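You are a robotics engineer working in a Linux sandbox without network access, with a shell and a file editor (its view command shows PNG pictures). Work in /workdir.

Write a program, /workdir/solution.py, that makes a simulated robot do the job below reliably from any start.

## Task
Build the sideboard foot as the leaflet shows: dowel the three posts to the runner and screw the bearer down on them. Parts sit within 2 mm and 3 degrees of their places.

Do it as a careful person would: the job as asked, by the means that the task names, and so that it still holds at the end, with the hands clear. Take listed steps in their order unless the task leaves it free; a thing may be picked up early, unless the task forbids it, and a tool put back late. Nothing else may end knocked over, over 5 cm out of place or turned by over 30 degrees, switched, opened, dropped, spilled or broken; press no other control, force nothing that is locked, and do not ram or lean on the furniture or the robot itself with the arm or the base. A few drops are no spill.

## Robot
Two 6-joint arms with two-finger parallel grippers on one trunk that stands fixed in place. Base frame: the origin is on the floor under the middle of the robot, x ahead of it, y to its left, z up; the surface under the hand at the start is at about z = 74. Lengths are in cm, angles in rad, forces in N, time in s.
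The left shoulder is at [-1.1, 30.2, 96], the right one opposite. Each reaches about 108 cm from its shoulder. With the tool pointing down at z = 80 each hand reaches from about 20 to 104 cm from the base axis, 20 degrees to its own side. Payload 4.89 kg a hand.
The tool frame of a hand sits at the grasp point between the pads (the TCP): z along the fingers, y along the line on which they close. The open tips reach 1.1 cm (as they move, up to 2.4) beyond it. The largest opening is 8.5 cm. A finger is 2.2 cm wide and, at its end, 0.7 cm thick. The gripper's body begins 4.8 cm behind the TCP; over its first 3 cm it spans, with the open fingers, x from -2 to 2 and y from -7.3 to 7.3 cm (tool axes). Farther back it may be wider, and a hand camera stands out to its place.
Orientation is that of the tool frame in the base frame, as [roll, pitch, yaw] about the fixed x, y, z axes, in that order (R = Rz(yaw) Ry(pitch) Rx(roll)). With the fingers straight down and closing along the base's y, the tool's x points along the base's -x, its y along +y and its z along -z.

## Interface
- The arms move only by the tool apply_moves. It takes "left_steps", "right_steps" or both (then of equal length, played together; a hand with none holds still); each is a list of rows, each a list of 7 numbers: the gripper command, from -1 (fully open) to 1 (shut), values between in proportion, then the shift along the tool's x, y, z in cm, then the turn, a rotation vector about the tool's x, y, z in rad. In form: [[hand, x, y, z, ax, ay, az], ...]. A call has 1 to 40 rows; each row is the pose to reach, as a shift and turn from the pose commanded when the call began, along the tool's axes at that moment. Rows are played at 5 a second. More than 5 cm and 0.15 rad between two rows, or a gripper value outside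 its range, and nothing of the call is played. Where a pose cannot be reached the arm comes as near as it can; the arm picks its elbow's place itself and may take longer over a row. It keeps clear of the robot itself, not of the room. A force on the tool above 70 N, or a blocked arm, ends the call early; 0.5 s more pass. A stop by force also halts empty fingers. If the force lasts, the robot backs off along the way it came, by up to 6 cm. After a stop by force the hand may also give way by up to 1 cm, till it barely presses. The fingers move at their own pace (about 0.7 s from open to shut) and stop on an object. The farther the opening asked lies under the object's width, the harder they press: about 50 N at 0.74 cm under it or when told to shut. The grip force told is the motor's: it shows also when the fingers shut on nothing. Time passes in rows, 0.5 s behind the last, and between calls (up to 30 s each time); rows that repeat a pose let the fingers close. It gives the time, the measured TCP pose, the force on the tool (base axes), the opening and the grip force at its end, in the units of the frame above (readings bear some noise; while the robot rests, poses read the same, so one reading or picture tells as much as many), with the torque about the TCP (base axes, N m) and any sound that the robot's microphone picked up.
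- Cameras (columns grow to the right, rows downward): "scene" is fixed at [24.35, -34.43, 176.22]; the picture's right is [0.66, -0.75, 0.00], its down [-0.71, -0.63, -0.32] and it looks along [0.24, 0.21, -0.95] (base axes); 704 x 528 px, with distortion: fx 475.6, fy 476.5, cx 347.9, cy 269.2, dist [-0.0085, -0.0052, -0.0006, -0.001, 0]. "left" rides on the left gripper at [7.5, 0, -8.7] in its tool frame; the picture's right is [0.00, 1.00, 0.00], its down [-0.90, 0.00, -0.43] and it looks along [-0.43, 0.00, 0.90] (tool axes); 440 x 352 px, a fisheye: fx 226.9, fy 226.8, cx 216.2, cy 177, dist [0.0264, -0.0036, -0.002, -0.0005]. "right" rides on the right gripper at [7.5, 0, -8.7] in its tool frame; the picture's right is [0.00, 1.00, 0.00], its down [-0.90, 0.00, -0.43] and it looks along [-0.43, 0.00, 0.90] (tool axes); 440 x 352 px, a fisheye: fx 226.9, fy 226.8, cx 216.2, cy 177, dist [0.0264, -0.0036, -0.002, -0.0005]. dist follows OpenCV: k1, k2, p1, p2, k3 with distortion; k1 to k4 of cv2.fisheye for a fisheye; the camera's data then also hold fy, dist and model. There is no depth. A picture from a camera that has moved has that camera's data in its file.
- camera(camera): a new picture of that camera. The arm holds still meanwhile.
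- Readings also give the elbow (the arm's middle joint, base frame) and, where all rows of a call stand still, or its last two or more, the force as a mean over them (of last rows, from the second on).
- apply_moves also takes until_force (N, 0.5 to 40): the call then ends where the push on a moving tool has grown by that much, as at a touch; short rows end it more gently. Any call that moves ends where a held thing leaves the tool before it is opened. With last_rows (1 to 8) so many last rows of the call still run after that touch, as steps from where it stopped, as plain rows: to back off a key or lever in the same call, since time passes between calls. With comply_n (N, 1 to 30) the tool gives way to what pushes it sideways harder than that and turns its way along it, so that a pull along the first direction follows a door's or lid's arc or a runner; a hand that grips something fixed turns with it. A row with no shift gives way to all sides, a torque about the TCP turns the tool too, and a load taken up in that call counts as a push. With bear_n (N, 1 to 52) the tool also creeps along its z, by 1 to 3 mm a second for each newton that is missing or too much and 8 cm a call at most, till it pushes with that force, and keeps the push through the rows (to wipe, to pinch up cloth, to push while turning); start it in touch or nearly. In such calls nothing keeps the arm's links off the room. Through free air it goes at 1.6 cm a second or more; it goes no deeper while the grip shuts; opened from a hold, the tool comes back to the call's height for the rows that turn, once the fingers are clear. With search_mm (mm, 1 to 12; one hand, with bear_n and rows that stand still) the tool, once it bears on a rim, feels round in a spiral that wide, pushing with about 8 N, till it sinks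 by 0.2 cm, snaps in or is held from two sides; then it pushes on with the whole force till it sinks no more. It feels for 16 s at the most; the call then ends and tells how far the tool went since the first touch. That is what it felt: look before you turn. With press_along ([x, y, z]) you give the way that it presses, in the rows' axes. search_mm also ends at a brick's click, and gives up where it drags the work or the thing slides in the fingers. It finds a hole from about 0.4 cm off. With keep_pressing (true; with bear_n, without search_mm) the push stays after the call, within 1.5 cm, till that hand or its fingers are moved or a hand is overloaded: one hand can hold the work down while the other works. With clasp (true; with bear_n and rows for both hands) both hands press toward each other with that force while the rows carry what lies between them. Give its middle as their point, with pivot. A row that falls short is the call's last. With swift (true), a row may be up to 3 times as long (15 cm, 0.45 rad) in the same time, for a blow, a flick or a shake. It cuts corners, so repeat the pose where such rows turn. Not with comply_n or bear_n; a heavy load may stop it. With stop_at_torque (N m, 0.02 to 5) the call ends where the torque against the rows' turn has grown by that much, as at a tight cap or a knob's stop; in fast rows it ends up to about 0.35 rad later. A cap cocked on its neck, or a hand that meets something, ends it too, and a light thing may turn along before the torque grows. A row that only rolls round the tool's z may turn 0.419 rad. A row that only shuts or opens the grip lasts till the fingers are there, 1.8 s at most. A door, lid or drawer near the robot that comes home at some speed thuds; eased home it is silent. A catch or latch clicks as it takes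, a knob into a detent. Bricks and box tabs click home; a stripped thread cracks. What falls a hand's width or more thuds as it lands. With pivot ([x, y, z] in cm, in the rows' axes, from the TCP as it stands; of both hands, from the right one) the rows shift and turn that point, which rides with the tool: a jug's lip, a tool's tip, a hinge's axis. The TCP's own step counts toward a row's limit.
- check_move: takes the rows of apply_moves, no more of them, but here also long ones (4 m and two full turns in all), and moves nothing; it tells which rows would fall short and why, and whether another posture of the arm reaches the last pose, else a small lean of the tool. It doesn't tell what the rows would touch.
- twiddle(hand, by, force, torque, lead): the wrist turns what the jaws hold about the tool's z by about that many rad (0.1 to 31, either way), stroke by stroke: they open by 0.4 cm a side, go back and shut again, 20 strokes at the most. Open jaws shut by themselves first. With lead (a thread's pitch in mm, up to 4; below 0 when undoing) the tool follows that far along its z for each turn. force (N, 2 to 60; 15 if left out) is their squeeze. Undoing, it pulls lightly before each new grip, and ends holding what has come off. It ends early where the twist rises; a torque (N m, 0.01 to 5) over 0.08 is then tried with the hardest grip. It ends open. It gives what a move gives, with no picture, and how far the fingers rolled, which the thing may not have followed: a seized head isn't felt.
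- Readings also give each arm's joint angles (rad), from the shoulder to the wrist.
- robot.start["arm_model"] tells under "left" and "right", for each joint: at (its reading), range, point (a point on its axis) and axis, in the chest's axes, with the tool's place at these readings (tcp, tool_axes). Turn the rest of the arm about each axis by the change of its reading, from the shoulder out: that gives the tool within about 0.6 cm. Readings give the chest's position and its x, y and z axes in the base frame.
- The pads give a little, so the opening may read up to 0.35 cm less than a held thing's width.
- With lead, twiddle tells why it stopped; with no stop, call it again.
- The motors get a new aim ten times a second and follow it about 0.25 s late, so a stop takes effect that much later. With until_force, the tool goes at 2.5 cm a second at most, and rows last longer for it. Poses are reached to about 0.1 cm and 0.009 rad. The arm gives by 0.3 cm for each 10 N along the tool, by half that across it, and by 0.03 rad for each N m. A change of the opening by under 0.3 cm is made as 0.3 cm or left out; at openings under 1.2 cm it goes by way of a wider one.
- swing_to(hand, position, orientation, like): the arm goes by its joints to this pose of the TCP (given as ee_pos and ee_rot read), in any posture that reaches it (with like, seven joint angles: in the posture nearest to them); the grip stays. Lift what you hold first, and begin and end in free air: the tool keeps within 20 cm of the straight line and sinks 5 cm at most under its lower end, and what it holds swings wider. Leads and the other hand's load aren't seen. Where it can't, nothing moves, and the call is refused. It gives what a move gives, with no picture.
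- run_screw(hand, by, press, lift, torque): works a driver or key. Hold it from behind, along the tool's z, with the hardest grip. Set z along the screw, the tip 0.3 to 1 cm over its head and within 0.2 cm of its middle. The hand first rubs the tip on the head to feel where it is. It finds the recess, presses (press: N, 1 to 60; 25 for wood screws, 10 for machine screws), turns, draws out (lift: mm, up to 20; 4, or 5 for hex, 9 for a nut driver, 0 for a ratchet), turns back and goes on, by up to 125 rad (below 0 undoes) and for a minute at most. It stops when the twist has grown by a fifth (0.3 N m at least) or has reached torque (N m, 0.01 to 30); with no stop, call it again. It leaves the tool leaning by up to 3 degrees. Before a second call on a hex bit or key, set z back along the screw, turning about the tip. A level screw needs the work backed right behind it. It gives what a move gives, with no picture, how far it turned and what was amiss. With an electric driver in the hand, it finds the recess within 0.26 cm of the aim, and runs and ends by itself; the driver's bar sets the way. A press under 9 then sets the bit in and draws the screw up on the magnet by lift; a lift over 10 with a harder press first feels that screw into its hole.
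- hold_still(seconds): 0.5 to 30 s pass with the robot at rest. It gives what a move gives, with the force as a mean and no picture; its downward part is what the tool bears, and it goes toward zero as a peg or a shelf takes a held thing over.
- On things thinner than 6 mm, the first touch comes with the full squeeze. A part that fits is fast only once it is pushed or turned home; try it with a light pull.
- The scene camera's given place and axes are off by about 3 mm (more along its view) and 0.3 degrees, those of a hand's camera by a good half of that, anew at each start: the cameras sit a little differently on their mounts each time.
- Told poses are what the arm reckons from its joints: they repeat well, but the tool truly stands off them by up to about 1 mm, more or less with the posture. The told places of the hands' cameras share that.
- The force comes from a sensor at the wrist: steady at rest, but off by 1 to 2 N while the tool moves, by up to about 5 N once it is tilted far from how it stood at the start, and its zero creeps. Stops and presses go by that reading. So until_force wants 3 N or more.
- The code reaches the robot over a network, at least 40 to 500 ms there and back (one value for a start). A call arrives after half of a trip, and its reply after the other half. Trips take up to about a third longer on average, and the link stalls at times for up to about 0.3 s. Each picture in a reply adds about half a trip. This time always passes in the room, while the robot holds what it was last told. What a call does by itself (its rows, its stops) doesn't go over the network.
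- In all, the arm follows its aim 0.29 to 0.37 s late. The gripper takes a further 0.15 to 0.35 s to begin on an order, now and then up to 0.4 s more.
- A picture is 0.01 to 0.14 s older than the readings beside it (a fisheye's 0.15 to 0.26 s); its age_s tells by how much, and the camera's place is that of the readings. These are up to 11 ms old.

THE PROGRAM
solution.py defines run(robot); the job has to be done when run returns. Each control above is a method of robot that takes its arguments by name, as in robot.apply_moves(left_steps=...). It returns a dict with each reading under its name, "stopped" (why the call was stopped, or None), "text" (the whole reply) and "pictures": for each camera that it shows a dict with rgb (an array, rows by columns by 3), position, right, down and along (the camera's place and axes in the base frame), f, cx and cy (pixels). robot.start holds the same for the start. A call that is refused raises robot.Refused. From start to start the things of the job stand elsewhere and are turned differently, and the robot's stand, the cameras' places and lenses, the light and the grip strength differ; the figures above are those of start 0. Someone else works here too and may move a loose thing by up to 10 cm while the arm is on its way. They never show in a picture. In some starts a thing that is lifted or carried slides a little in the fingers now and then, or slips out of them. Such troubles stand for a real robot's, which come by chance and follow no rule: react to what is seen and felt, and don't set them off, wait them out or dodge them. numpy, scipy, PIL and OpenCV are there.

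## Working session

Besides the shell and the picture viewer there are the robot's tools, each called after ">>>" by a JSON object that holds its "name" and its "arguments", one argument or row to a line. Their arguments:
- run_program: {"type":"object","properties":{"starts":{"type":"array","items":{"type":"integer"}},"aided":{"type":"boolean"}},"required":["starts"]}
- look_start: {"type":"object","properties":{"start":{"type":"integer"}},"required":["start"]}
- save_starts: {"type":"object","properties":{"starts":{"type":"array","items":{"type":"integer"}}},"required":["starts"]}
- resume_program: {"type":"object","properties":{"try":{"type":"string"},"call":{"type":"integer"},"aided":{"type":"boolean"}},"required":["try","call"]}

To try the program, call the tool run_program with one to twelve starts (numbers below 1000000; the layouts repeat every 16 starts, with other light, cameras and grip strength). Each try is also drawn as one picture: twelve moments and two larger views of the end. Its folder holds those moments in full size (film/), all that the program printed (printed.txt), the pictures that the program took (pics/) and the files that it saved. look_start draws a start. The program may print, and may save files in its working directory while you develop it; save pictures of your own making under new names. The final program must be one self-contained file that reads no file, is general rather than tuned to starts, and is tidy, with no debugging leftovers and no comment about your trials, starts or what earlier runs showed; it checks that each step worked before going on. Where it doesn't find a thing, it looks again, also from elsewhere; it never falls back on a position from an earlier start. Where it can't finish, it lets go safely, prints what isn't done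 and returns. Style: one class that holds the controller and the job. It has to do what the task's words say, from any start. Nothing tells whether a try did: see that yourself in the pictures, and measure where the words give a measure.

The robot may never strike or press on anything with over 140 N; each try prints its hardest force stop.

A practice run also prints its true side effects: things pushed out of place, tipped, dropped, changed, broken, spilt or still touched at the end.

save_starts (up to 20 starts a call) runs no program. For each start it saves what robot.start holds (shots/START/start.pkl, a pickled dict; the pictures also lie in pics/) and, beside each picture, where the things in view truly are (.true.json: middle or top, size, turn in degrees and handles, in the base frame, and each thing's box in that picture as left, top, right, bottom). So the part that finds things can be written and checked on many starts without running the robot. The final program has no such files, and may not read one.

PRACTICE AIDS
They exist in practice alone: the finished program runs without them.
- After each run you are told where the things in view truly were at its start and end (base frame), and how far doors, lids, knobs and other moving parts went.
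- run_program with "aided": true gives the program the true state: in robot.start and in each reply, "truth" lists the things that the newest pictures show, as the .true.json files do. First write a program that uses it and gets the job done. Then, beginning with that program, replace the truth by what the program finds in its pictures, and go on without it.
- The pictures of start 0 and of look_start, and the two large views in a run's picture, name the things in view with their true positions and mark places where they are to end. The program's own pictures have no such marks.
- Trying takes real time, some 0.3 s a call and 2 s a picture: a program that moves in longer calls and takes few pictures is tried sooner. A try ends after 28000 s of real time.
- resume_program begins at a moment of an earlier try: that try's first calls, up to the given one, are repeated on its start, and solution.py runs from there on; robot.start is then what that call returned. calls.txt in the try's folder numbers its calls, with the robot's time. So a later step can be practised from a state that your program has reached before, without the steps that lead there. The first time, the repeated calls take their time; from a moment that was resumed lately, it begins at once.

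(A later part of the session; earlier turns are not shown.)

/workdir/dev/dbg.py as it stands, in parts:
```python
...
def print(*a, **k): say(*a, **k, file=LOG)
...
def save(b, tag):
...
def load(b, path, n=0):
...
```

```bash
cd /workdir && sed -n 790,1133p dev/b_job.py
```

```text
        self.opening[hand] = width + 1.8
        return width

    def drag_bearer(self):
        """Draws the bearer away from the runner under the finger tips."""
        away = self.runner.frame[:3, 1] * np.sign((inverse(self.runner.frame) @ self.bearer.frame)[1, 3])
        self.opening['left'] = 0
        tool = self.grasp('left', self.bearer.spot(0, 0, self.bearer.top() + 2.4), QUARTERS, self.bearer)
        self.travel('left', raised(tool, 2))
        if self.lower('left', BENCH + 3, 5):
            self.move('left', pose(6 * away) @ self.aim['left'], stride=0.7, bear_n=10)
            self.aim['left'] = self.tool('left')
        self.lift('left', 6)
        self.bearer.frame = pose(6 * away) @ self.bearer.frame

    def hand_over(self, grip):
        """Passes the left hand's load to the right one, which takes it at this grip in the load's frame."""
        load = self.held['left']
        self.travel('left', MEETING)
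        self.measure_load('left', slides=(0, 0.7, 1.4))
        goal = self.tool('left') @ load.in_hand @ grip
        width = self.open_for('right', load.part, grip)
        self.travel('right', goal @ pose((0, 0, -9)))
        if self.move('right', goal, stride=0.6, until_force=8) or abs(self.jaws('right', 0) - width) > 0.35:
            raise Trouble(f'the {load.part.name} cannot be handed over')
        self.let_go('left', load.width + 1.8)
        self.hold('right', load, inverse(grip))
        self.move('left', MEETING @ pose((0, 0, -9)), stride=2)
        self.park('left')

    def shift_bearer(self, grip):
        """Lays the bearer beside the runner, with a quarter turn from hand to hand if that brings its top round."""
        bearer, hand = self.bearer, 'left'
        if not self.close_on(hand, bearer.frame @ grip, self.open_for(hand, BEARER, grip)):
            return
        self.hold(hand, bearer, inverse(grip))
        self.lift(hand, 2)
        if grip[2, 2] > 0.5 or grip[2, 1] < -0.5:
            offset = grip[:3, 3] @ grip[:3, 0]
            turned = (grip @ pose(turn=(-np.pi / 2, 0, 0)))[:3, :3]
            taking = next(each for each in self.bearer_grips([offset - 11]) if np.allclose(each[:3, :3], turned))
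            self.hand_over(taking)
            hand, grip = 'right', taking
        spot = self.beside_runner()
        level = self.grasp(hand, at_height(spot, BENCH + np.abs(grip[:3, 2]) @ BEARER.size / 2), QUARTERS[::2])
        goal = level @ pose(grip[:3, 3] @ grip[:3, :3])
        self.travel(hand, raised(goal, 2.5), rest=1)
        self.lower(hand, goal[2, 3] - 0.6, 5, 0.2)
        self.let_go(hand, bearer.width + 1.8).frame = goal @ bearer.in_hand
        self.lift(hand, 8)

    def right_bearer(self):
        """Finds the fallen bearer and brings it to lie flat, with its top up and room for the hand."""
        def room(grip):
            self.open_for('left', BEARER, grip)
            return self.room('left', [raised(bearer.frame @ grip, z) for z in (0, 2, 4, 6)], bearer)

        def workable(grip):
            tool = bearer.frame @ grip
            return tool[2, 2] < -0.65 and abs(heading(tool)) < 2.3 and room(grip) > 0.15

        def merit(grip):
            return min(0.8, room(grip)) - 0.4 * grip[2, 1] - 0.02 * abs(grip[0, 3]) - (bearer.frame @ grip)[2, 2]

        bearer = self.bearer
        self.find_fallen(bearer)
        for _ in range(6):
            middle = self.bearer_grips([0])[2]
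            if bearer.frame[2, 2] > 0.998 and bearer.frame[2, 3] < BENCH + 1.3 and room(middle) > 0.6:
                bearer.frame = bearer.spot(0, 0, BENCH + 0.9)
                return
            grips = [grip for grip in self.bearer_grips((2, 4, 6, 8)) if workable(grip)]
            if grips:
                self.shift_bearer(max(grips, key=merit))
            else:
                self.drag_bearer()
            if not self.inspect_bearer(bearer):
                self.find_fallen(bearer)
        raise Trouble('the fallen bearer cannot be laid right')

    # ------------------------------------------------------------------------------------ screws

    def take_driver(self):
        driver = self.driver
        self.opening['right'] = 7.0

        def viewpoint(turn=np.pi / 2):
            return pointing_down([*driver.frame[:2, 3], 101], wrap(yaw_of(self.block.frame) + turn))

        for _ in range(3):
            views = [self.watch(self.block, 'right', viewpoint, 0.55), self.view_from('right', viewpoint(np.pi))]
            driver.put(self.fit_thing(driver, views, reaches=(8, 5, 3, 2)).frame)
            grasp = pointing_down([*driver.frame[:2, 3], DRIVER_TOP - 2.85], wrap(yaw_of(driver.frame) + np.pi))
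            if self.close_on('right', grasp, 4.2):
                self.hold('right', driver, inverse(at_height(grasp, self.height('right'))) @ driver.frame)
                self.block.riders.remove(driver)
                self.panel_offset = driver.in_hand[2, 3] - panel_ends(self.look('right'), self.tool('right'))[0]
                return self.lift('right', 8, stride=1)
        raise Trouble('the driver cannot be gripped')

    def follow_driver(self, view):
        """Corrects the driver's pose for its sliding and tilting in the fingers; a tilt makes its panel seem longer."""
        near, far = panel_ends(view, self.tool('right'))
        tilt = pose(turn=(0, TILT_PER_CM * (far - near - PANEL), 0))
        self.driver.in_hand = tilt @ pose((0, 0, near + self.panel_offset), (np.pi, 0, 0))

    def bit_at(self, point, above=0.0, yaw=np.pi):
        """The tool pose that holds the driver upright with the tip of its bit this far over a point."""
        return raised(upright(*point, yaw), above) @ inverse(self.driver.in_hand @ BIT)

    def bring_bit(self, goal):
        """Brings the bit down to a goal from just above it; False if it touches something on the way."""
        self.move('right', raised(goal, 2.0), raised(goal, 1.2), stride=2, rest=1)
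        if self.lower('right', goal[2, 3], 4, 0.3):
            return False
        self.settle('right', goal, 21.0)
        return True

    def run_driver(self, **options):
        try:
            self.reading = self.robot.run_screw(hand='right', **options)
        except self.robot.Refused:
            self.reading = self.robot.hold_still(seconds=0.5)
        self.aim['right'] = self.tool('right')
        self.check_loads()

    def over_slot(self, above):
        """The tool pose with the bit this far over the place of the next screw's head in the stand."""
        return self.bit_at(self.stand.spot(*self.screw_slots[0], SCREW_HEAD)[:3, 3], above)

    def watch_slot(self):
        """How dark the next screw's slot looks: a head hides it, an empty one shows its hole."""
        view = self.watch(self.stand, 'right', lambda: self.over_slot(7) @ pose((-5, 0, 0)), 0.6)
        self.follow_driver(view)
        mouth = np.array([*self.screw_slots[0], STAND.size[2] / 2])
        return find_mark(view, view.usable, self.stand.frame, mouth, 0.24, 0.3)[1] or 0.0

    def take_screw(self):
        """Draws a screw out of the stand on the magnet of the bit."""
        if not self.held['right']:
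            self.take_driver()
        full = self.watch_slot()
        for nudge in NUDGES * 2:
            self.move('right', self.over_slot(6))
            if self.bring_bit(self.over_slot(0.6) @ pose((nudge, 0, 0))):
                self.run_driver(by=6, press=5, lift=20)
            self.lift('right', 3, stride=0.5)
            self.lift('right', 3)
            self.screw_on_bit = self.watch_slot() > max(0.08, full + 0.04)
            if self.screw_on_bit:
                return
        raise Trouble('the screw does not come out of the stand')

    def return_screw(self):
        """Lowers the screw into its slot again and levers the bit off it."""
        def lever(lean):
            tip = self.driver.in_hand @ BIT
            turns = [tip @ pose(turn=(turn, 0, 0)) @ inverse(tip) for turn in np.linspace(0, lean, 9)]
            return [self.aim['right'] @ turn for turn in turns]

        empty = self.watch_slot()
        for nudge in NUDGES:
            self.bring_bit(self.over_slot(SCREW_HANG - 0.2) @ pose((nudge / 2, 0, 0)))
            if not self.lower('right', self.over_slot(0.5)[2, 3], 4, 0.3):
                way = max(lever(-0.5), lever(0.5), key=lambda way: self.room('right', way, self.stand))
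                self.move('right', *way, way[-1] @ pose((0, 0, -2)), stride=1)
            self.lift('right', 6)
            self.screw_on_bit = self.watch_slot() > empty / 2
            if not self.screw_on_bit:
                return

    def drive_screw(self, x):
        def viewpoint():
            return self.bit_at(self.bearer.spot(x, 0, BEARER_TOP)[:3, 3], SCREW_HANG + 5) @ pose((-4, 0, 0))

        for nudge in NUDGES:
            view = self.watch(self.runner, 'right', viewpoint, 0.5)
            self.follow_driver(view)
            hole, _ = self.hole_in(self.bearer, x, view)
            self.bring_bit(self.bit_at(hole, SCREW_HANG + 0.7) @ pose((nudge / 2, 0, 0)))
            self.run_driver(by=125, press=35, lift=15)
            tight = 'twist' in (self.reading['stopped'] or '')
            self.follow_driver(self.look('right'))
            down = (self.tool('right') @ self.driver.in_hand @ BIT)[2, 3] < BEARER_TOP + 0.3
            self.rise('right', self.bit_at(hole, SCREW_HANG + 2)[2, 3])
            if tight and down:
                self.screw_on_bit = False
                self.screw_slots.pop(0)
                if self.hole_in(self.bearer, x, self.view_from('right', viewpoint()))[1]:
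                    raise Trouble('the screw has been lost on the way')
                return self.bearer.holes.remove(x)
            if len(self.bearer.holes) == len(BEARER.marks):
                self.check_bearer()
        raise Trouble('the screw does not go home')

    def set_screw(self, x):
        """Fetches and drives a screw; a driver that has shifted far in the fingers is put back, to be taken anew."""
        self.park('left')
        self.take_screw()
        self.drive_screw(x)
        askew, _, reach = (self.driver.in_hand @ BIT)[:3, 3]
        if abs(askew) > 0.8 or reach > 19.9:
            self.return_driver()

    def side_view(self, turn=0.0):
        """The tool pose from which the camera sees the posts under the bearer."""
        return self.over_runner(0, 86, turn) @ pose((6.5, 0, 0)) @ pose(turn=(0, -0.6, 0))

    def side_grip(self, pitch, back):
        """The tool pose that slopes in under the bearer to the narrow post, drawn back by this much."""
        z = RUNNER_TOP + 0.35 + 1.1 * np.cos(pitch)
        depth = ((POST_TOP - z) * np.cos(pitch) - 2.25) / np.sin(pitch) - 2.5
        return (self.over_runner(0, z) @ pose((-depth, 0, 0)) @ pose(turn=(0, pitch - np.pi / 2, 0))
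                @ pose((0, 0, -2.5 - back)))

    def set_middle_screw(self):
        """The narrow post can spin on its one dowel, so the left hand holds it square meanwhile."""
        self.take_screw()
        self.park('right')
        self.opening['left'] = 6.5
        self.watch(self.runner, 'left', lambda: self.over_runner(0, 96) @ pose((-2, 0, 0)), 0.5)
        self.move('left', self.over_runner(0, 96) @ pose((6.5, 0, 0)), self.side_view(), rest=1)
        pitches = (pitch for pitch in SIDE_PITCHES
                   if self.reaches('left', self.side_grip(pitch, 5), self.side_grip(pitch, 0)))
        pitch = next(pitches, SIDE_PITCHES[0])
        self.move('left', self.side_grip(pitch, 5), rest=2)
        try:
            if self.move('left', self.side_grip(pitch, 0), stride=0.5, until_force=6):
                raise Trouble('the fingers do not get round the narrow post')
            self.settle('left', self.side_grip(pitch, 0), 1.0)
            if abs(self.jaws('left', 0) - NARROW.size[0]) > 0.3:
                raise Trouble('the narrow post is not held square')
            self.drive_screw(0.0)
        finally:
            self.jaws('left', 6.5)
            self.move('left', self.side_grip(pitch, 5), stride=1)
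            self.move('left', self.side_view())

    def return_driver(self):
        """Stands the driver in its hole in the block again, turned as it was."""
        def over_hole(above, hole=None):
            hole = self.block.spot(-DRIVER_SEAT, 0, BLOCK_TOP)[:3, 3] if hole is None else hole
            return self.bit_at(hole, above, yaw_of(self.block.frame))

        for nudge in NUDGES:
            view = self.watch(self.block, 'right', lambda: over_hole(8) @ pose((-3, 0, 0)), 0.6)
            self.follow_driver(view)
            hole, _ = self.hole_in(self.block, -DRIVER_SEAT, view)
            if self.bring_bit(over_hole(0.5, hole) @ pose((nudge, 0, 0))):
                self.lower('right', over_hole(-7)[2, 3], 7, 0.3)
            if self.height('right') < over_hole(-5.5)[2, 3]:
                self.let_go('right', 7.0).frame = self.driver_seat()
                self.block.riders.append(self.driver)
                return self.lift('right', 7, stride=1.5)
            self.rise('right', over_hole(3)[2, 3])
        raise Trouble('the driver does not go into its block')

    def post_turns(self, view):
        """How far a view shows each post turned against the runner."""
        self.runner.put(self.fit_thing(self.runner, [view], reaches=FINE).frame)
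        fits = [self.fit_thing(post, [view], slack=(0.3, 0.3, 0, 0, 0, 0.3), reaches=FINE) for post in self.posts]
        return [wrap(yaw_of(seen.frame) - yaw_of(self.runner.frame), np.pi) if seen.quality > 0.6 else np.inf
                for seen in fits]

    def check_foot(self):
        self.park('right')
        turns = []
        for turn in (0.5, -0.5, 0.0):
            self.move('left', self.side_view(turn), rest=2)
            turns.append(self.post_turns(self.look('left')))
        self.move('left', self.over_runner(0, 96) @ pose((6.5, 0, 0)))
        if np.abs(np.median(turns, axis=0)).max() > np.radians(3):
            raise Trouble('a post does not stand square')

    # ------------------------------------------------------------------------------------ the whole

    def steps(self):
        steps = [('find the parts', self.find_parts)]
        for name, part, x, holes in STATIONS:
            steps += [(f'set a dowel for the {name} post', partial(self.set_dowel, hole)) for hole in holes]
            steps += [(f'set the {name} post', partial(self.set_post, part, x))]
        return steps + [('lay the bearer on the posts', self.set_bearer),
                        ('drive the right screw', partial(self.set_screw, 12.5)),
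                        ('drive the left screw', partial(self.set_screw, -12.5)),
                        ('drive the middle screw', self.set_middle_screw),
                        ('put the driver back', self.return_driver), ('check the foot', self.check_foot)]

    def persist(self, step):
        """Does a step, and does it anew after setting right a part that has gone astray in it."""
        astray = None
        for _ in range(7):
            try:
                if astray:
                    self.recover(astray)
                return step()
            except Astray as mishap:
                astray = mishap.args[0]
        raise Trouble(f'the {astray.part.name} cannot be kept in hand')

    def recover(self, thing):
        if thing in self.posts:
            self.stand_up(thing)
        elif thing is self.bearer and not self.held['right']:
            self.right_bearer()
        else:
            raise Trouble(f'the {thing.part.name} is lost')

    def put_back(self, hand):
        """Sets what the hand holds down where it was taken from."""
        load = self.held[hand]
        if load is self.driver:
            if self.screw_on_bit:
                self.return_screw()
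            return self.return_driver()
        goal = load.frame @ inverse(load.in_hand)
        self.lift(hand, 4)
        self.travel(hand, raised(goal, 6))
        self.lower(hand, goal[2, 3] - 0.3, 5)
        self.let_go(hand, min(OPEN, load.width + 1.8))
        self.lift(hand, 6)

    def clear_hands(self):
        for hand in HANDS:
            try:
                if self.held[hand]:
                    self.put_back(hand)
                self.park(hand)
            except (Trouble, Astray, self.robot.Refused):
                print(f'The {hand} hand could not be cleared properly.')

    def build(self):
        steps = self.steps()
        try:
            while steps:
                self.persist(steps[0][1])
                steps.pop(0)
            print('The foot is built.')
        except Exception as trouble:
            print(f'Stopped: {trouble}. Not done: ' + '; '.join(name for name, _ in steps) + '.')
        self.clear_hands()


def run(robot):
    FootBuilder(robot).build()
```

```bash
cd /workdir && sed -n 325,385p runs/056_start193/calls.txt | cut -c1-260; ls runs/056_start193/pics | tail -30; ls runs/056_start193/film
```

```text
325 700.8 s run_screw
326 702.8 s apply_moves
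327 703.9 s apply_moves
328 707.3 s apply_moves
329 707.5 s camera
330 711.6 s apply_moves
331 711.8 s camera
332 713.9 s apply_moves
333 715.6 s apply_moves
334 786.7 s run_screw
335 786.9 s camera
336 788.1 s apply_moves
337 789.9 s apply_moves
338 790.1 s camera
339 792.1 s apply_moves
340 793.9 s apply_moves
341 819.6 s run_screw
342 819.7 s camera
343 821.0 s apply_moves
344 822.8 s apply_moves
345 823.0 s camera
346 825.0 s apply_moves
347 826.7 s apply_moves
348 900.6 s run_screw
349 900.8 s camera
350 902.1 s apply_moves
351 903.9 s apply_moves
352 904.1 s camera
353 906.1 s apply_moves
354 907.9 s apply_moves
355 944.4 s run_screw
356 944.6 s camera
357 945.9 s apply_moves
358 947.6 s apply_moves
359 947.9 s camera
360 949.8 s apply_moves
361 951.6 s apply_moves
362 1025.5 s run_screw
363 1025.7 s camera
364 1026.9 s apply_moves
365 1031.2 s apply_moves
366 1031.3 s camera
367 1033.2 s apply_moves
368 1035.0 s apply_moves
369 1038.2 s apply_moves
370 1043.0 s apply_moves
371 1044.3 s apply_moves
372 1046.9 s apply_moves
373 1047.1 s camera
374 1050.2 s apply_moves
375 1050.3 s camera
376 1052.5 s apply_moves
377 1054.3 s apply_moves
378 1059.5 s apply_moves
379 1060.8 s apply_moves
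380 1062.7 s apply_moves
381 1064.5 s apply_moves
382 1067.4 s apply_moves
365_right.json
365_right.png
375_right.json
375_right.png
377_right.json
377_right.png
382_right.json
382_right.png
385_right.json
385_right.png
389_right.json
389_right.png
392_right.json
392_right.png
397_right.json
397_right.png
400_right.json
400_right.png
404_right.json
404_right.png
407_right.json
407_right.png
413_right.json
413_right.png
416_right.json
416_right.png
423_right.json
423_right.png
425_right.json
425_right.png
00_0s.png
01_34s.png
02_78s.png
03_102s.png
04_150s.png
05_187s.png
06_265s.png
07_332s.png
08_459s.png
09_599s.png
10_950s.png
11_1068s.png
```

```bash
cd /workdir && sed -n 296,326p runs/056_start193/calls.txt | cut -c1-200; python3 - <<'E'
from PIL import Image, ImageDraw
import glob
names=['353','355','360','363','365','375','377','382','385','389','392','397','400','404','407']
W,H=440,352
im=Image.new('RGB',(W*4,H*4))
for i,n in enumerate(names):
    p=Image.open(f'runs/056_start193/pics/{n}_right.png').convert('RGB')
    ImageDraw.Draw(p).text((5,5),n,fill=(255,255,0))
    im.paste(p,((i%4)*W,(i//4)*H))
im.save('pics/a.png')
E
```

```text
296 547.2 s apply_moves
297 547.4 s camera
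298 548.7 s apply_moves
299 550.2 s apply_moves
300 552.0 s apply_moves
301 553.2 s apply_moves
302 554.4 s apply_moves
303 555.5 s apply_moves
304 556.7 s apply_moves
305 598.7 s run_screw
306 600.7 s apply_moves
307 601.9 s apply_moves
308 605.4 s apply_moves
309 605.6 s camera
310 608.5 s apply_moves
311 608.7 s camera
312 610.7 s apply_moves
313 612.4 s apply_moves
314 645.5 s run_screw
315 645.7 s camera
316 647.4 s apply_moves
317 649.2 s apply_moves
318 649.4 s camera
319 652.7 s apply_moves
320 652.9 s camera
321 654.2 s apply_moves
322 655.8 s apply_moves
323 657.6 s apply_moves
324 658.7 s apply_moves
325 700.8 s run_screw
326 702.8 s apply_moves
```

View /workdir/pics/a.png

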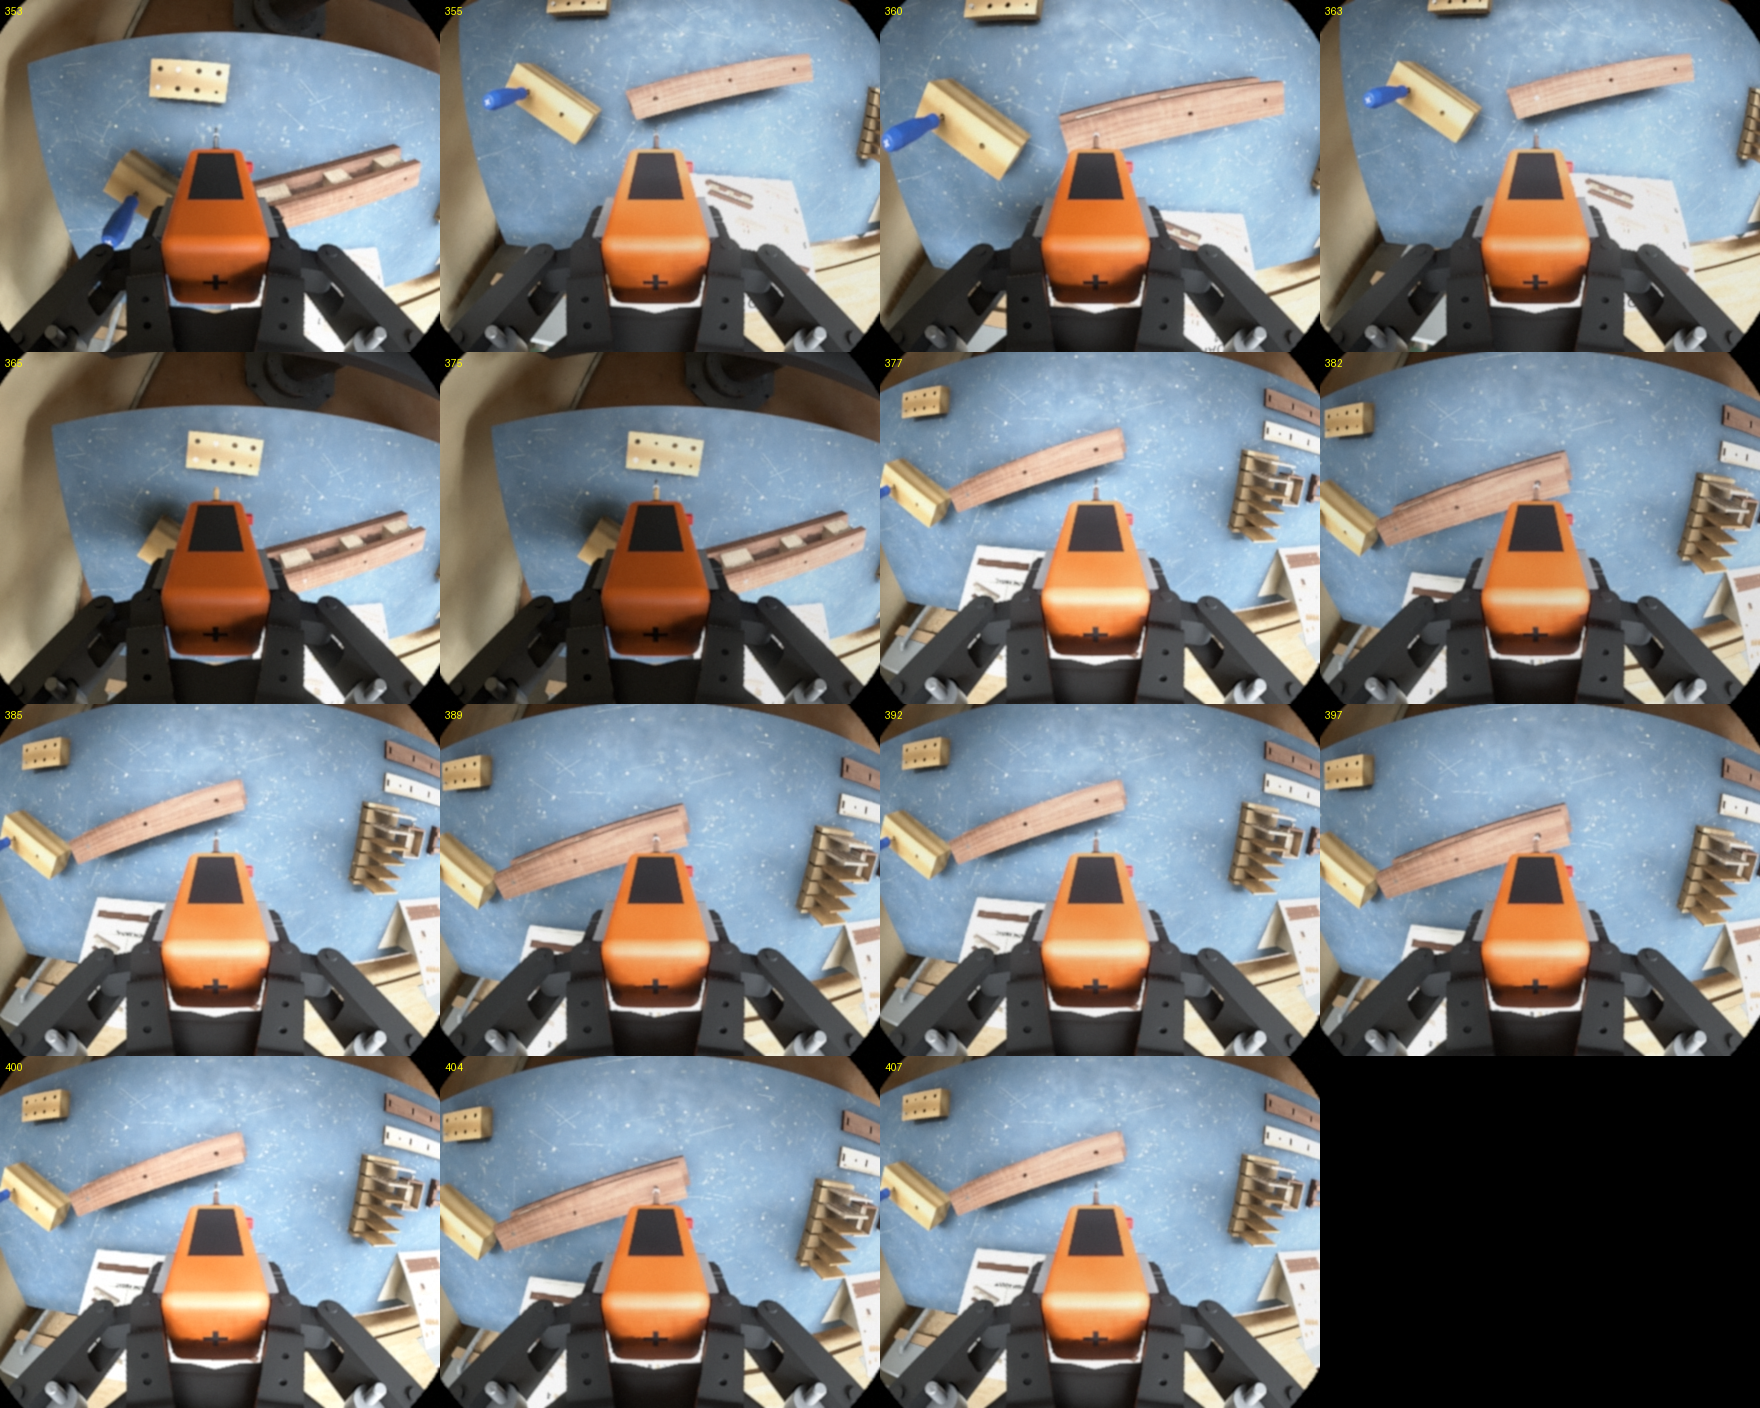

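```bash
cd /workdir && cat dev/t46.py | head -60; cat runs/056_start193/pics/382_right.json; for n in 355 360 363 377 382 385 389 392 397 400 404 407 413; do python3 -c "
import json,sys
d=json.load(open('runs/056_start193/pics/${n}_right.json'))
print('$n',d['position'],d['along'],d['right'])"; done
```

```text
import sys, json, cv2, numpy as np
sys.path.insert(0, '/workdir/dev')
from final_048 import *
np.set_printoptions(precision=2, suppress=True, linewidth=200)
def view(run, n, width):
    d = json.load(open(f'/workdir/runs/{run}/pics/{n}.json')); d['rgb'] = cv2.imread(f'/workdir/runs/{run}/pics/{n}.png')[..., ::-1].copy()
    return make_view(d, width, np.eye(4))
if __name__ == '__main__':
  in_hand = inverse(pointing_down((0, 0, 0.7), np.pi / 2))
  for n in ('173_left', '181_left'):
    v = view('048_start177', n, 4.0); print(n, 'tool', v.tool[:3, 3], turn_of(v.tool @ FLIP))
    slack = (((0.1, 0.01, 0.5), (0, 0.05, 0)) @ np.abs(in_hand[:3, :3]).round()).ravel(); fits = []
    for slide in (0, 0.7, 1.4, 2.1, 2.8, 3.5, -0.7, 4.2):
        s = fit([v], Thing(NARROW, v.tool @ pose((0, 0, slide)) @ in_hand), slack, reaches=(4, 4, 2.5, 2, 2)); fits.append(s)
        ih = inverse(v.tool) @ s.frame
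        print(slide, f'q{s.quality:.2f}', s.sought, s.marks, ih[:3, 3], np.degrees(turn_of(ih @ inverse(in_hand))), 'z', s.frame[2, 3].round(2))
    if n.startswith('173'): in_hand = inverse(v.tool) @ best(fits).frame
{"position": [41.46, 3.81, 114.73], "right": [0.0023, 1.0, 0.0021], "down": [0.9046, -0.0029, 0.4262], "along": [0.4262, 0.0009, -0.9046], "f": 226.9, "cx": 216.2, "cy": 177.0, "fy": 226.8, "dist": [0.0264, -0.0036, -0.002, -0.0005], "model": "fisheye", "age_s": 0.238}355 [52.27, -19.86, 121.2] [0.4233, -0.0018, -0.906] [0.005, 1.0, 0.0004]
360 [48.2, -20.26, 111.93] [0.4354, 0.0142, -0.9001] [-0.0205, 0.9998, 0.006]
363 [52.26, -19.96, 121.22] [0.4287, -0.0001, -0.9034] [-0.0006, 1.0, -0.0005]
377 [45.52, 4.05, 121.14] [0.4261, 0.0004, -0.9046] [0.0026, 1.0, 0.0017]
382 [41.46, 3.81, 114.73] [0.4262, 0.0009, -0.9046] [0.0023, 1.0, 0.0021]
385 [45.59, 3.95, 121.09] [0.4264, 0.0003, -0.9046] [0.0024, 1.0, 0.0015]
389 [41.21, 3.95, 114.52] [0.4288, 0.006, -0.9033] [0.0006, 1.0, 0.0068]
392 [45.54, 3.89, 121.14] [0.4258, 0.0037, -0.9048] [-0.0003, 1.0, 0.0039]
397 [41.4, 3.68, 114.72] [0.426, 0.0037, -0.9047] [-0.0002, 1.0, 0.004]
400 [45.48, 3.9, 121.13] [0.4259, 0.0038, -0.9047] [-0.0002, 1.0, 0.0041]
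404 [41.19, 4.08, 114.51] [0.4282, 0.0037, -0.9036] [-0.0033, 1.0, 0.0026]
407 [45.49, 3.94, 121.13] [0.4281, 0.0041, -0.9038] [-0.0033, 1.0, 0.003]
413 [41.46, 3.72, 114.7] [0.4282, 0.0039, -0.9036] [-0.0029, 1.0, 0.003]
```

```bash
cd /workdir && cat dev/dbg.py; cat dev/mk.sh; cat dev/e17.py
```

```text
import os, pickle, json, time, inspect, traceback
np.set_printoptions(precision=2, suppress=True, linewidth=200)
LOG = open('log.txt', 'a', buffering=1); say = print
def print(*a, **k): say(*a, **k, file=LOG)
SKIP = ('play', 'move', 'run', 'call', '<listcomp>', '<module>', 'look', 'main', '_run_code', '_run_module_code', 'run_path', '_run_module_as_main', '<genexpr>', '<lambda>', 'build', 'step', 'view_from', 'wrapped', 'lift')
def who(n=9): return '<'.join(fr.function for fr in inspect.stack(0)[2:n] if fr.function not in SKIP)
class Spy:
    def __init__(s, robot): s.r = robot; s.n = 0; s.start = robot.start; s.Refused = robot.Refused; s.known = {}; s.last = robot.start; s.seen = []; s.b = None
    def __getattr__(s, name):
        f = getattr(s.r, name)
        def call(**kw):
            try: res = f(**kw)
            except s.Refused as e: print('REFUSED', name, e); raise
            s.n += 1; w = who()
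            if name == 'camera':
                h = kw['camera']; s.last = res if 'left_ee_pos' in res else s.last
                d = dict(res['pictures'][h]); d['who'] = w; d['truth'] = res.get('truth'); d['width'] = s.last[h + '_width'] if h != 'scene' else 0
                d['hand'] = h; d['mount'] = s.b.mount.get(h); s.b.reading = s.last; d['tools'] = {k: s.b.tool(k) for k in HANDS}; d['held'] = {k: v and (v.part.name, v.in_hand) for k, v in s.b.held.items()}
                pickle.dump(d, open(f'v{s.n:03d}.pkl', 'wb')); s.seen = res.get('truth') or []
                extra = ''
                load = s.b.held.get(h)
                if load and s.seen:
                    T = s.b.tool(h); key = {'driver': 'electric cross screwdriver'}.get(load.part.name, load.part.name)
                    c = [t for t in s.seen if t['name'].endswith(key)]
                    if c:
                        t = min(c, key=lambda t: np.linalg.norm(np.array(t['centre']) - T[:3, 3]))
                        extra = f"INHAND {load.part.name} {carry(inverse(T), t['centre'])} tilt {t.get('tilt')} model {load.in_hand[:3, 3]}"
                        sh = [q for q in s.seen if q['name'].endswith('shaft')]
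                        if load.part is DRIVER and sh:
                            p, q = carry(inverse(T), t['centre']), carry(inverse(T), sh[0]['centre'])
                            extra = f"TIP true {q + (q - p) * 0.466} model {(load.in_hand @ BIT)[:3, 3]}"
                print(f'#{s.n} pic {h[0]} {w}', extra)
                for t in s.seen:
                    if t['name'] in ('foot runner', 'foot bearer', 'screw stand', 'tool block', 'narrow post'):
                        o = s.known.get(t['name']); s.known[t['name']] = t
                        if o and np.linalg.norm(np.subtract(o['centre'], t['centre'])[:2]) > 0.8 and abs(o['centre'][2] - t['centre'][2]) < 0.3 and t['centre'][2] < 78 and not load:
                            print('MOVED', t['name'], o['centre'], o.get('yaw'), '->', t['centre'], t.get('yaw'))
            elif 'left_ee_pos' in res:
                s.last = res
                hs = [h for h in HANDS if h + '_steps' in kw or kw.get('hand') == h] or HANDS
                for h in hs:
                    print(f"#{s.n} t{res['t']:.0f} {h[0]} {w[:44]}", np.array(res[h + '_ee_pos']), *(['rot', np.array(res[h + '_ee_rot']) * 57.3] if name == 'run_screw' else []), 'F', np.array(res[h + '_ft_force']), 'w', res[h + '_width'], 'g', round(res[h + '_grip_force']), re.sub(r'stopped in row \d+ \(\w+ hand\): the force on the tool changed by as much.*', 'TOUCH', res['stopped'] or '')[:200])
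                for l in res['text'].split('\n'):
                    if not l.startswith(('t:', 'left_', 'right_', 'chest', 'stopped', 'stops so far', 'truth', 'left joints allow', 'right joints allow', 'turned: 0.0')) and l.strip(): print('      |', l[:400])
            return res
        return call
    def show(s, *names):
        for t in s.seen:
            if any(n in t['name'] for n in names): print('      T', t['name'], t['centre'], t.get('yaw'), t.get('tilt'), t.get('foot_top_z'))
import re
SPY = None
_fit, _cal, _grey = fit, calibrate, slot_yellowness
def fit(views, thing, *a, **k):
    s = _fit(views, thing, *a, **k); w = who(7); part, start = thing.part, thing.frame
    if not any(x in w for x in ('search', 'fit_block', 'sort_posts', 'fit_tumbled')):
        c = [t for t in SPY.seen if part.name in t['name'] and 'shaft' not in t['name']]
        t = c and min(c, key=lambda t: np.linalg.norm(np.array(t['centre']) - s.frame[:3, 3]))
        d = inverse(start) @ s.frame
        print(f'   fit {part.name} q{s.quality:.2f} n{s.sought.astype(int)} m{len(s.marks)} d', d[:3, 3], np.degrees(turn_of(d)).round(1), 'err', t and (s.frame[:3, 3] - t['centre']), w[:30])
    return s
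def calibrate(views, start):
    r = _cal(views, start); print('   cal', len(r[2]), round(r[2].std(), 3)); return r
def slot_yellowness(*a):
    g = _grey(*a); print('   grey', a[2], round(g, 2)); return g
_foot = foot_darkness
def foot_darkness(views, post):
    e = _foot(views, post); print('   foot', round(e, 2)); return e
_sink = sink_contrast
def sink_contrast(view, bearer):
    e = _sink(view, bearer); print('   sink', round(e, 2), [t.get('tilt') for t in SPY.seen if 'bearer' in t['name']]); return e
_tumbled = FootBuilder.fit_tumbled
def fit_tumbled(self, post, views, starts):
    q = _tumbled(self, post, views, starts)
    c = [t for t in SPY.seen if post.part.name in t['name']]
    t = c and min(c, key=lambda t: np.linalg.norm(np.array(t['centre']) - post.frame[:3, 3]))
    print(f'   tumbled {post.part.name} q{q:.2f} at', post.frame[:3, 3], 'up', post.frame[2, :3], 'z', post.frame[:3, 2], 'err', t and post.frame[:3, 3] - t['centre'], t and (t.get('size'), t.get('tilt')))
    return q
FootBuilder.fit_tumbled = fit_tumbled
_spot = FootBuilder.clear_spot
def clear_spot(self, post):
    t0 = time.time(); s = _spot(self, post); print('   spot', s[:3, 3], round(yaw_of(s), 2), round(time.time() - t0, 1), 's'); return s
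FootBuilder.clear_spot = clear_spot
_persist = FootBuilder.persist
def persist(self, step):
    try: return _persist(self, step)
    except Trouble: raise
    except Exception: print('CRASH', traceback.format_exc()); raise
FootBuilder.persist = persist
_recover = FootBuilder.recover
def recover(self, thing):
    save(self, f'fall{self.robot.n}'); return _recover(self, thing)
FootBuilder.recover = recover
def save(b, tag):
    def enc(v):
        if isinstance(v, Thing): return ('T', id(v))
        if isinstance(v, list): return [enc(x) for x in v]
        if isinstance(v, dict): return {k: enc(x) for k, x in v.items()}
        return v
    alls = {id(t): t for t in b.things + [h for h in b.held.values() if h]}
    d = {k: enc(v) for k, v in vars(b).items() if k not in ('robot', 'steps', 'rise', 'clear_hands', 'take_post', 'insert_post')}
    d['all'] = {i: {k: (v.name if k == 'part' else enc(v)) for k, v in vars(t).items()} for i, t in alls.items()}
    pickle.dump(d, open(f'state_{tag}.pkl', 'wb')); print('STATE', tag, 'call', b.robot.n)
def load(b, path, n=0):
    d = pickle.load(open(path, 'rb')); alls = d.pop('all'); parts = {v.name: v for k, v in globals().items() if isinstance(v, Part)}
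    objs = {i: Thing(DOWEL, None) for i in alls}
    def dec(v):
        if isinstance(v, tuple) and len(v) == 2 and isinstance(v[0], str) and v[0] == 'T': return objs[v[1]]
        if isinstance(v, list): return [dec(x) for x in v]
        if isinstance(v, dict): return {k: dec(x) for k, x in v.items()}
        return v
    for i, t in alls.items(): vars(objs[i]).update({k: parts[v] if k == 'part' else dec(v) for k, v in t.items()})
    vars(b).update({k: dec(v) for k, v in d.items()}); b.reading = {**b.reading, **b.robot.start}; b.robot.start = {**pickle.load(open('/workdir/shots/0/start.pkl', 'rb')), **b.robot.start}; b.robot.last = b.reading; b.robot.n = n
def begin(robot, path=None, n=0, first=0):
    global SPY
    SPY = Spy(robot); b = SPY.b = FootBuilder(SPY)
    if path: load(b, path, n)
    steps = b.steps()
    def wrap_step(i, name, f):
        def step():
            save(b, i if not os.path.exists(f'state_{i}.pkl') else f'{i}_{b.robot.n}'); print('STEP', i, name); return f()
        return name, step
    b.steps = lambda: [wrap_step(i, *s) for i, s in enumerate(steps)][first:]
    return b
def finish(b):
    try: b.build()
    except Exception: print('CRASH', traceback.format_exc())
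    for h in HANDS: b.robot.camera(camera=h)
    b.robot.camera(camera='scene')
def run(robot): finish(begin(robot))
def which(robot, cases):
    if len(cases) == 1: return cases[0]
    for case in cases:
        for l in open(f'/workdir/runs/{case[0]}/log.txt'):
            m = re.match(rf'#{case[2]} t(\d+) (\w) \S* ?\[(.*?)\]', l)
            if m and abs(int(m[1]) - robot.start['t']) < 1.6 and np.allclose(np.array(m[3].split(), float), robot.start[{'l': 'left', 'r': 'right'}[m[2]] + '_ee_pos'], atol=0.1): return case
    raise Exception('no case')
#!/bin/bash
cd /workdir; cat dev/a_vision.py dev/b_job.py dev/dbg.py ${1:+dev/$1.py} > solution.py; python3 -m pyflakes solution.py 2>/dev/null | grep -v "redefinition\|imported but"; python3 -c "import ast;ast.parse(open('/workdir/solution.py').read())"


def run(robot):
    early = robot.start['t'] < 900
    b = begin(robot, '/workdir/runs/038_start165/state_11.pkl', 272 if early else 338, first=11 if early else 13)
    b.aim = {h: b.tool(h) for h in HANDS}
    b.hang = SCREW_HANG
    steps = b.steps
    if early:
        b.bearer.holes = list(BEARER.marks)
        def again():
            b.check_bearer(); b.robot.show('bearer', 'runner'); print('ERR', b.bearer_error())
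            b.drive_screw(12.5)
        b.steps = lambda: [('again', again)] + steps()
    else:
        b.steps = lambda: steps()[:1]
    finish(b)
```

```bash
cd /workdir && ls runs | sed 's/_start.*//' | sort | uniq -c | tr '\n' ' '; echo; ls runs/*/log.txt | wc -l; grep -h -A3 "drive_screw.* rot" runs/03[0-6]*/log.txt | grep -v "^--" | grep -v "pic r\|rise" | cut -c1-330 | head -60
```

```text
      1 002       1 003       8 004       6 005       1 006       1 007       1 008       1 009       1 010       1 011       1 012       1 013       1 014       1 015       1 016       1 017       1 018       1 019       4 020       2 021       6 022       3 023       6 024       3 025       2 026       1 027       1 028       2 029       4 030       4 031      12 032       1 033       1 034       3 035      11 036      12 037       1 038       1 039       1 040       1 041       1 042       1 043       1 044       1 045       1 046       1 047      12 048       1 049       1 050       1 051       1 052       1 053       1 054       1 055      12 056 
94
#292 t618 r run_driver<drive_screw<set_screw<persist<fin [ 47.65 -13.85 103.22] rot [-179.81   -0.4  -178.72] F [-0.4 -0.5 -5.8] w 4.21 g 55 the twist has grown
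      | heard: click
#356 t1151 r run_driver<drive_screw<set_screw<persist<fin [ 48.18  10.75 107.8 ] rot [ 179.92   -1.72 -179.98] F [-1.2 -1.  -4.9] w 4.21 g 53 the bit has found no recess
#359 t1155 r travel<watch<watch_hole<drive_screw [ 51.86  11.   112.86] F [-0.8  0.  -4.9] w 4.21 g 53 
#363 t1195 r run_driver<drive_screw<set_screw<persist<fin [ 47.96  10.88 104.19] rot [ 179.41   -1.09 -178.37] F [-0.6 -0.7 -4.6] w 4.21 g 53 the twist has grown
      | heard: click
#417 t1404 r run_driver<drive_screw<set_middle_screw<pers [ 47.92  -1.44 103.34] rot [ 179.69   -0.63 -178.49] F [-1.2 -1.  -4.9] w 4.21 g 54 the twist has grown
      | heard: click
#291 t703 r run_driver<drive_screw<set_screw<persist<fin [ 58.69 -26.21 103.21] rot [-179.52    0.8  -178.95] F [-0.4  0.1 -4. ] w 4.21 g 41 the twist has grown
#294 t707 r travel<watch<watch_hole<drive_screw [ 62.46 -26.4  112.32] F [-0.3  0.  -3.2] w 4.21 g 41 
#330 t907 r run_driver<drive_screw<set_screw<persist<fin [ 50.69  -2.7  105.71] rot [ 179.81    0.97 -179.69] F [-0.5 -0.1 -3.2] w 4.21 g 38 it turns freely and follows no thread
#333 t911 r travel<watch<watch_hole<drive_screw [ 54.49  -2.82 112.35] F [-0.5 -0.3 -3.5] w 4.21 g 39 
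#337 t1002 r run_driver<drive_screw<set_screw<persist<fin [ 50.19  -2.81 107.51] rot [-179.81    1.09  179.81] F [ 0.   0.  -3.3] w 4.21 g 39 the bit has found no recess
#340 t1006 r travel<watch<watch_hole<drive_screw [ 54.73  -2.72 112.52] F [-0.4 -0.2 -3.4] w 4.21 g 39 
#344 t1088 r run_driver<drive_screw<set_screw<persist<fin [ 50.66  -2.87 105.74] rot [-180.04    0.8   179.81] F [-0.5 -0.3 -3.3] w 4.21 g 39 the bit has found no recess
#347 t1092 r travel<watch<watch_hole<drive_screw [ 54.7   -2.76 112.59] F [-0.9  0.1 -3.2] w 4.21 g 39 
#351 t1167 r run_driver<drive_screw<set_screw<persist<fin [ 49.9   -2.93 107.77] rot [-179.98    0.92  179.81] F [-0.2  0.2 -3.4] w 4.21 g 38 the bit has found no recess
#354 t1171 r travel<watch<watch_hole<drive_screw [ 54.79  -2.69 112.54] F [-0.3  0.  -3.3] w 4.21 g 38 
#358 t1207 r run_driver<drive_screw<set_screw<persist<fin [ 50.73  -2.79 103.22] rot [ 179.69    1.2  -178.72] F [-0.4 -0.3 -4.2] w 4.21 g 38 the twist has grown
      | heard: click
#423 t1622 r run_driver<drive_screw<set_middle_screw<pers [ 54.54 -14.76 103.28] rot [ 179.69   -1.32 -178.32] F [ 0.9  0.6 -2.8] w 4.21 g 41 the twist has grown
      | heard: click
#281 t586 r run_driver<drive_screw<set_screw<persist<fin [ 45.36 -19.77 103.22] rot [-179.69    0.92 -178.37] F [-0.4  0.  -4.6] w 4.2 g 45 the twist has grown
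      | heard: click
#329 t893 r run_driver<drive_screw<set_screw<persist<fin [ 43.88   5.14 103.2 ] rot [-179.69   -0.23 -178.89] F [-0.5 -0.8 -3.6] w 4.2 g 44 the twist has grown
#332 t897 r travel<watch<watch_hole<drive_screw [ 47.84   5.04 112.37] F [-0.3 -0.4 -2.7] w 4.2 g 44 
#359 t1018 r run_driver<drive_screw<set_middle_screw<pers [ 44.43  -7.75 103.25] rot [ 179.41    0.63 -178.49] F [-0.4 -0.4 -2.9] w 4.2 g 44 the twist has grown
      | heard: click
#288 t664 r run_driver<drive_screw<set_screw<persist<fin [ 50.59 -19.17 103.28] rot [ 179.64   -0.23 -178.49] F [-0.1 -1.2 -3. ] w 4.2 g 48 the twist has grown
      | heard: click
#307 t757 r run_driver<drive_screw<set_screw<persist<fin [ 51.15   5.91 103.26] rot [ 179.92    0.4  -178.2 ] F [-1.1  0.1 -4. ] w 4.2 g 48 the twist has grown
      | heard: click
#367 t940 r run_driver<drive_screw<set_middle_screw<pers [ 50.67  -6.68 103.29] rot [ 179.81   -0.11 -178.55] F [ 0.2 -0.6 -3. ] w 4.2 g 48 the twist has grown
      | heard: click
#302 t593 r run_driver<drive_screw<set_screw<persist<fin [ 55.7  -22.28 103.32] rot [ 179.12    0.52 -178.55] F [ 0.5  0.6 -4.6] w 4.2 g 48 the twist has grown
      | heard: click
#349 t840 r run_driver<drive_screw<set_screw<persist<fin [ 52.23   2.75 103.23] rot [-179.92   -1.43 -178.49] F [ 0.4 -0.1 -5. ] w 4.2 g 44 the twist has grown
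      | heard: click
#410 t1045 r run_driver<drive_screw<set_middle_screw<pers [ 54.05  -9.9  103.5 ] rot [ 179.23    0.   -178.89] F [-0.2 -0.2 -4.4] w 4.2 g 46 the twist has grown
      | heard: click
#273 t612 r run_driver<drive_screw<set_screw<persist<fin [ 55.85 -20.17 103.27] rot [ 179.92    0.17 -178.43] F [-0.3  0.  -3.8] w 4.2 g 44 the twist has grown
      | heard: click
#292 t716 r run_driver<drive_screw<set_screw<persist<fin [ 48.94   3.85 103.31] rot [ 179.81    1.09 -178.55] F [-0.3  0.9 -3.2] w 4.2 g 44 the twist has grown
      | heard: click
#343 t868 r run_driver<drive_screw<set_middle_screw<pers [ 52.23  -8.37 103.26] rot [ 179.69    1.09 -178.6 ] F [-0.7  0.6 -3.1] w 4.2 g 45 the twist has grown
      | heard: click
#304 t678 r run_driver<drive_screw<set_screw<persist<fin [ 56.84 -21.2  103.3 ] rot [-179.58    0.92 -178.2 ] F [ 0.4  0.4 -3.6] w 4.21 g 46 the twist has grown
      | heard: click
#293 t549 r run_driver<drive_screw<set_screw<persist<fin [ 42.04 -16.36 103.36] rot [ 179.01    0.46 -178.49] F [-1.2  0.5 -3.8] w 4.2 g 54 the twist has grown
      | heard: click
#341 t809 r run_driver<drive_screw<set_screw<persist<fin [ 43.51   8.59 103.24] rot [ 179.64   -1.32 -179.98] F [-0.8  0.7 -3.3] w 4.2 g 54 it turns freely and follows no thread
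#344 t812 r travel<watch<watch_hole<drive_screw [ 47.17   8.84 112.32] F [-1.2  0.6 -3.4] w 4.2 g 54 
#348 t842 r run_driver<drive_screw<set_screw<persist<fin [ 43.13   8.8  102.8 ] rot [ 179.81   -0.29 -178.89] F [-0.9  0.6 -5.2] w 4.2 g 54 the twist has grown
      | heard: click
#377 t948 r run_driver<drive_screw<set_middle_screw<pers [ 42.6   -3.67 103.15] rot [ 179.92    0.11 -178.43] F [-1.6  1.  -3.1] w 4.2 g 54 the twist has grown
      | heard: click
#286 t676 r run_driver<drive_screw<set_screw<persist<fin [ 48.9  -18.42 103.36] rot [-179.81    0.29 -178.32] F [ 0.  -0.5 -3.2] w 4.21 g 52 the twist has grown
      | heard: click
#306 t792 r run_driver<drive_screw<set_screw<persist<fin [ 50.66   6.37 103.31] rot [ 179.64    1.09 -178.72] F [-0.8 -0.1 -3.6] w 4.21 g 53 the twist has grown
      | heard: click
```

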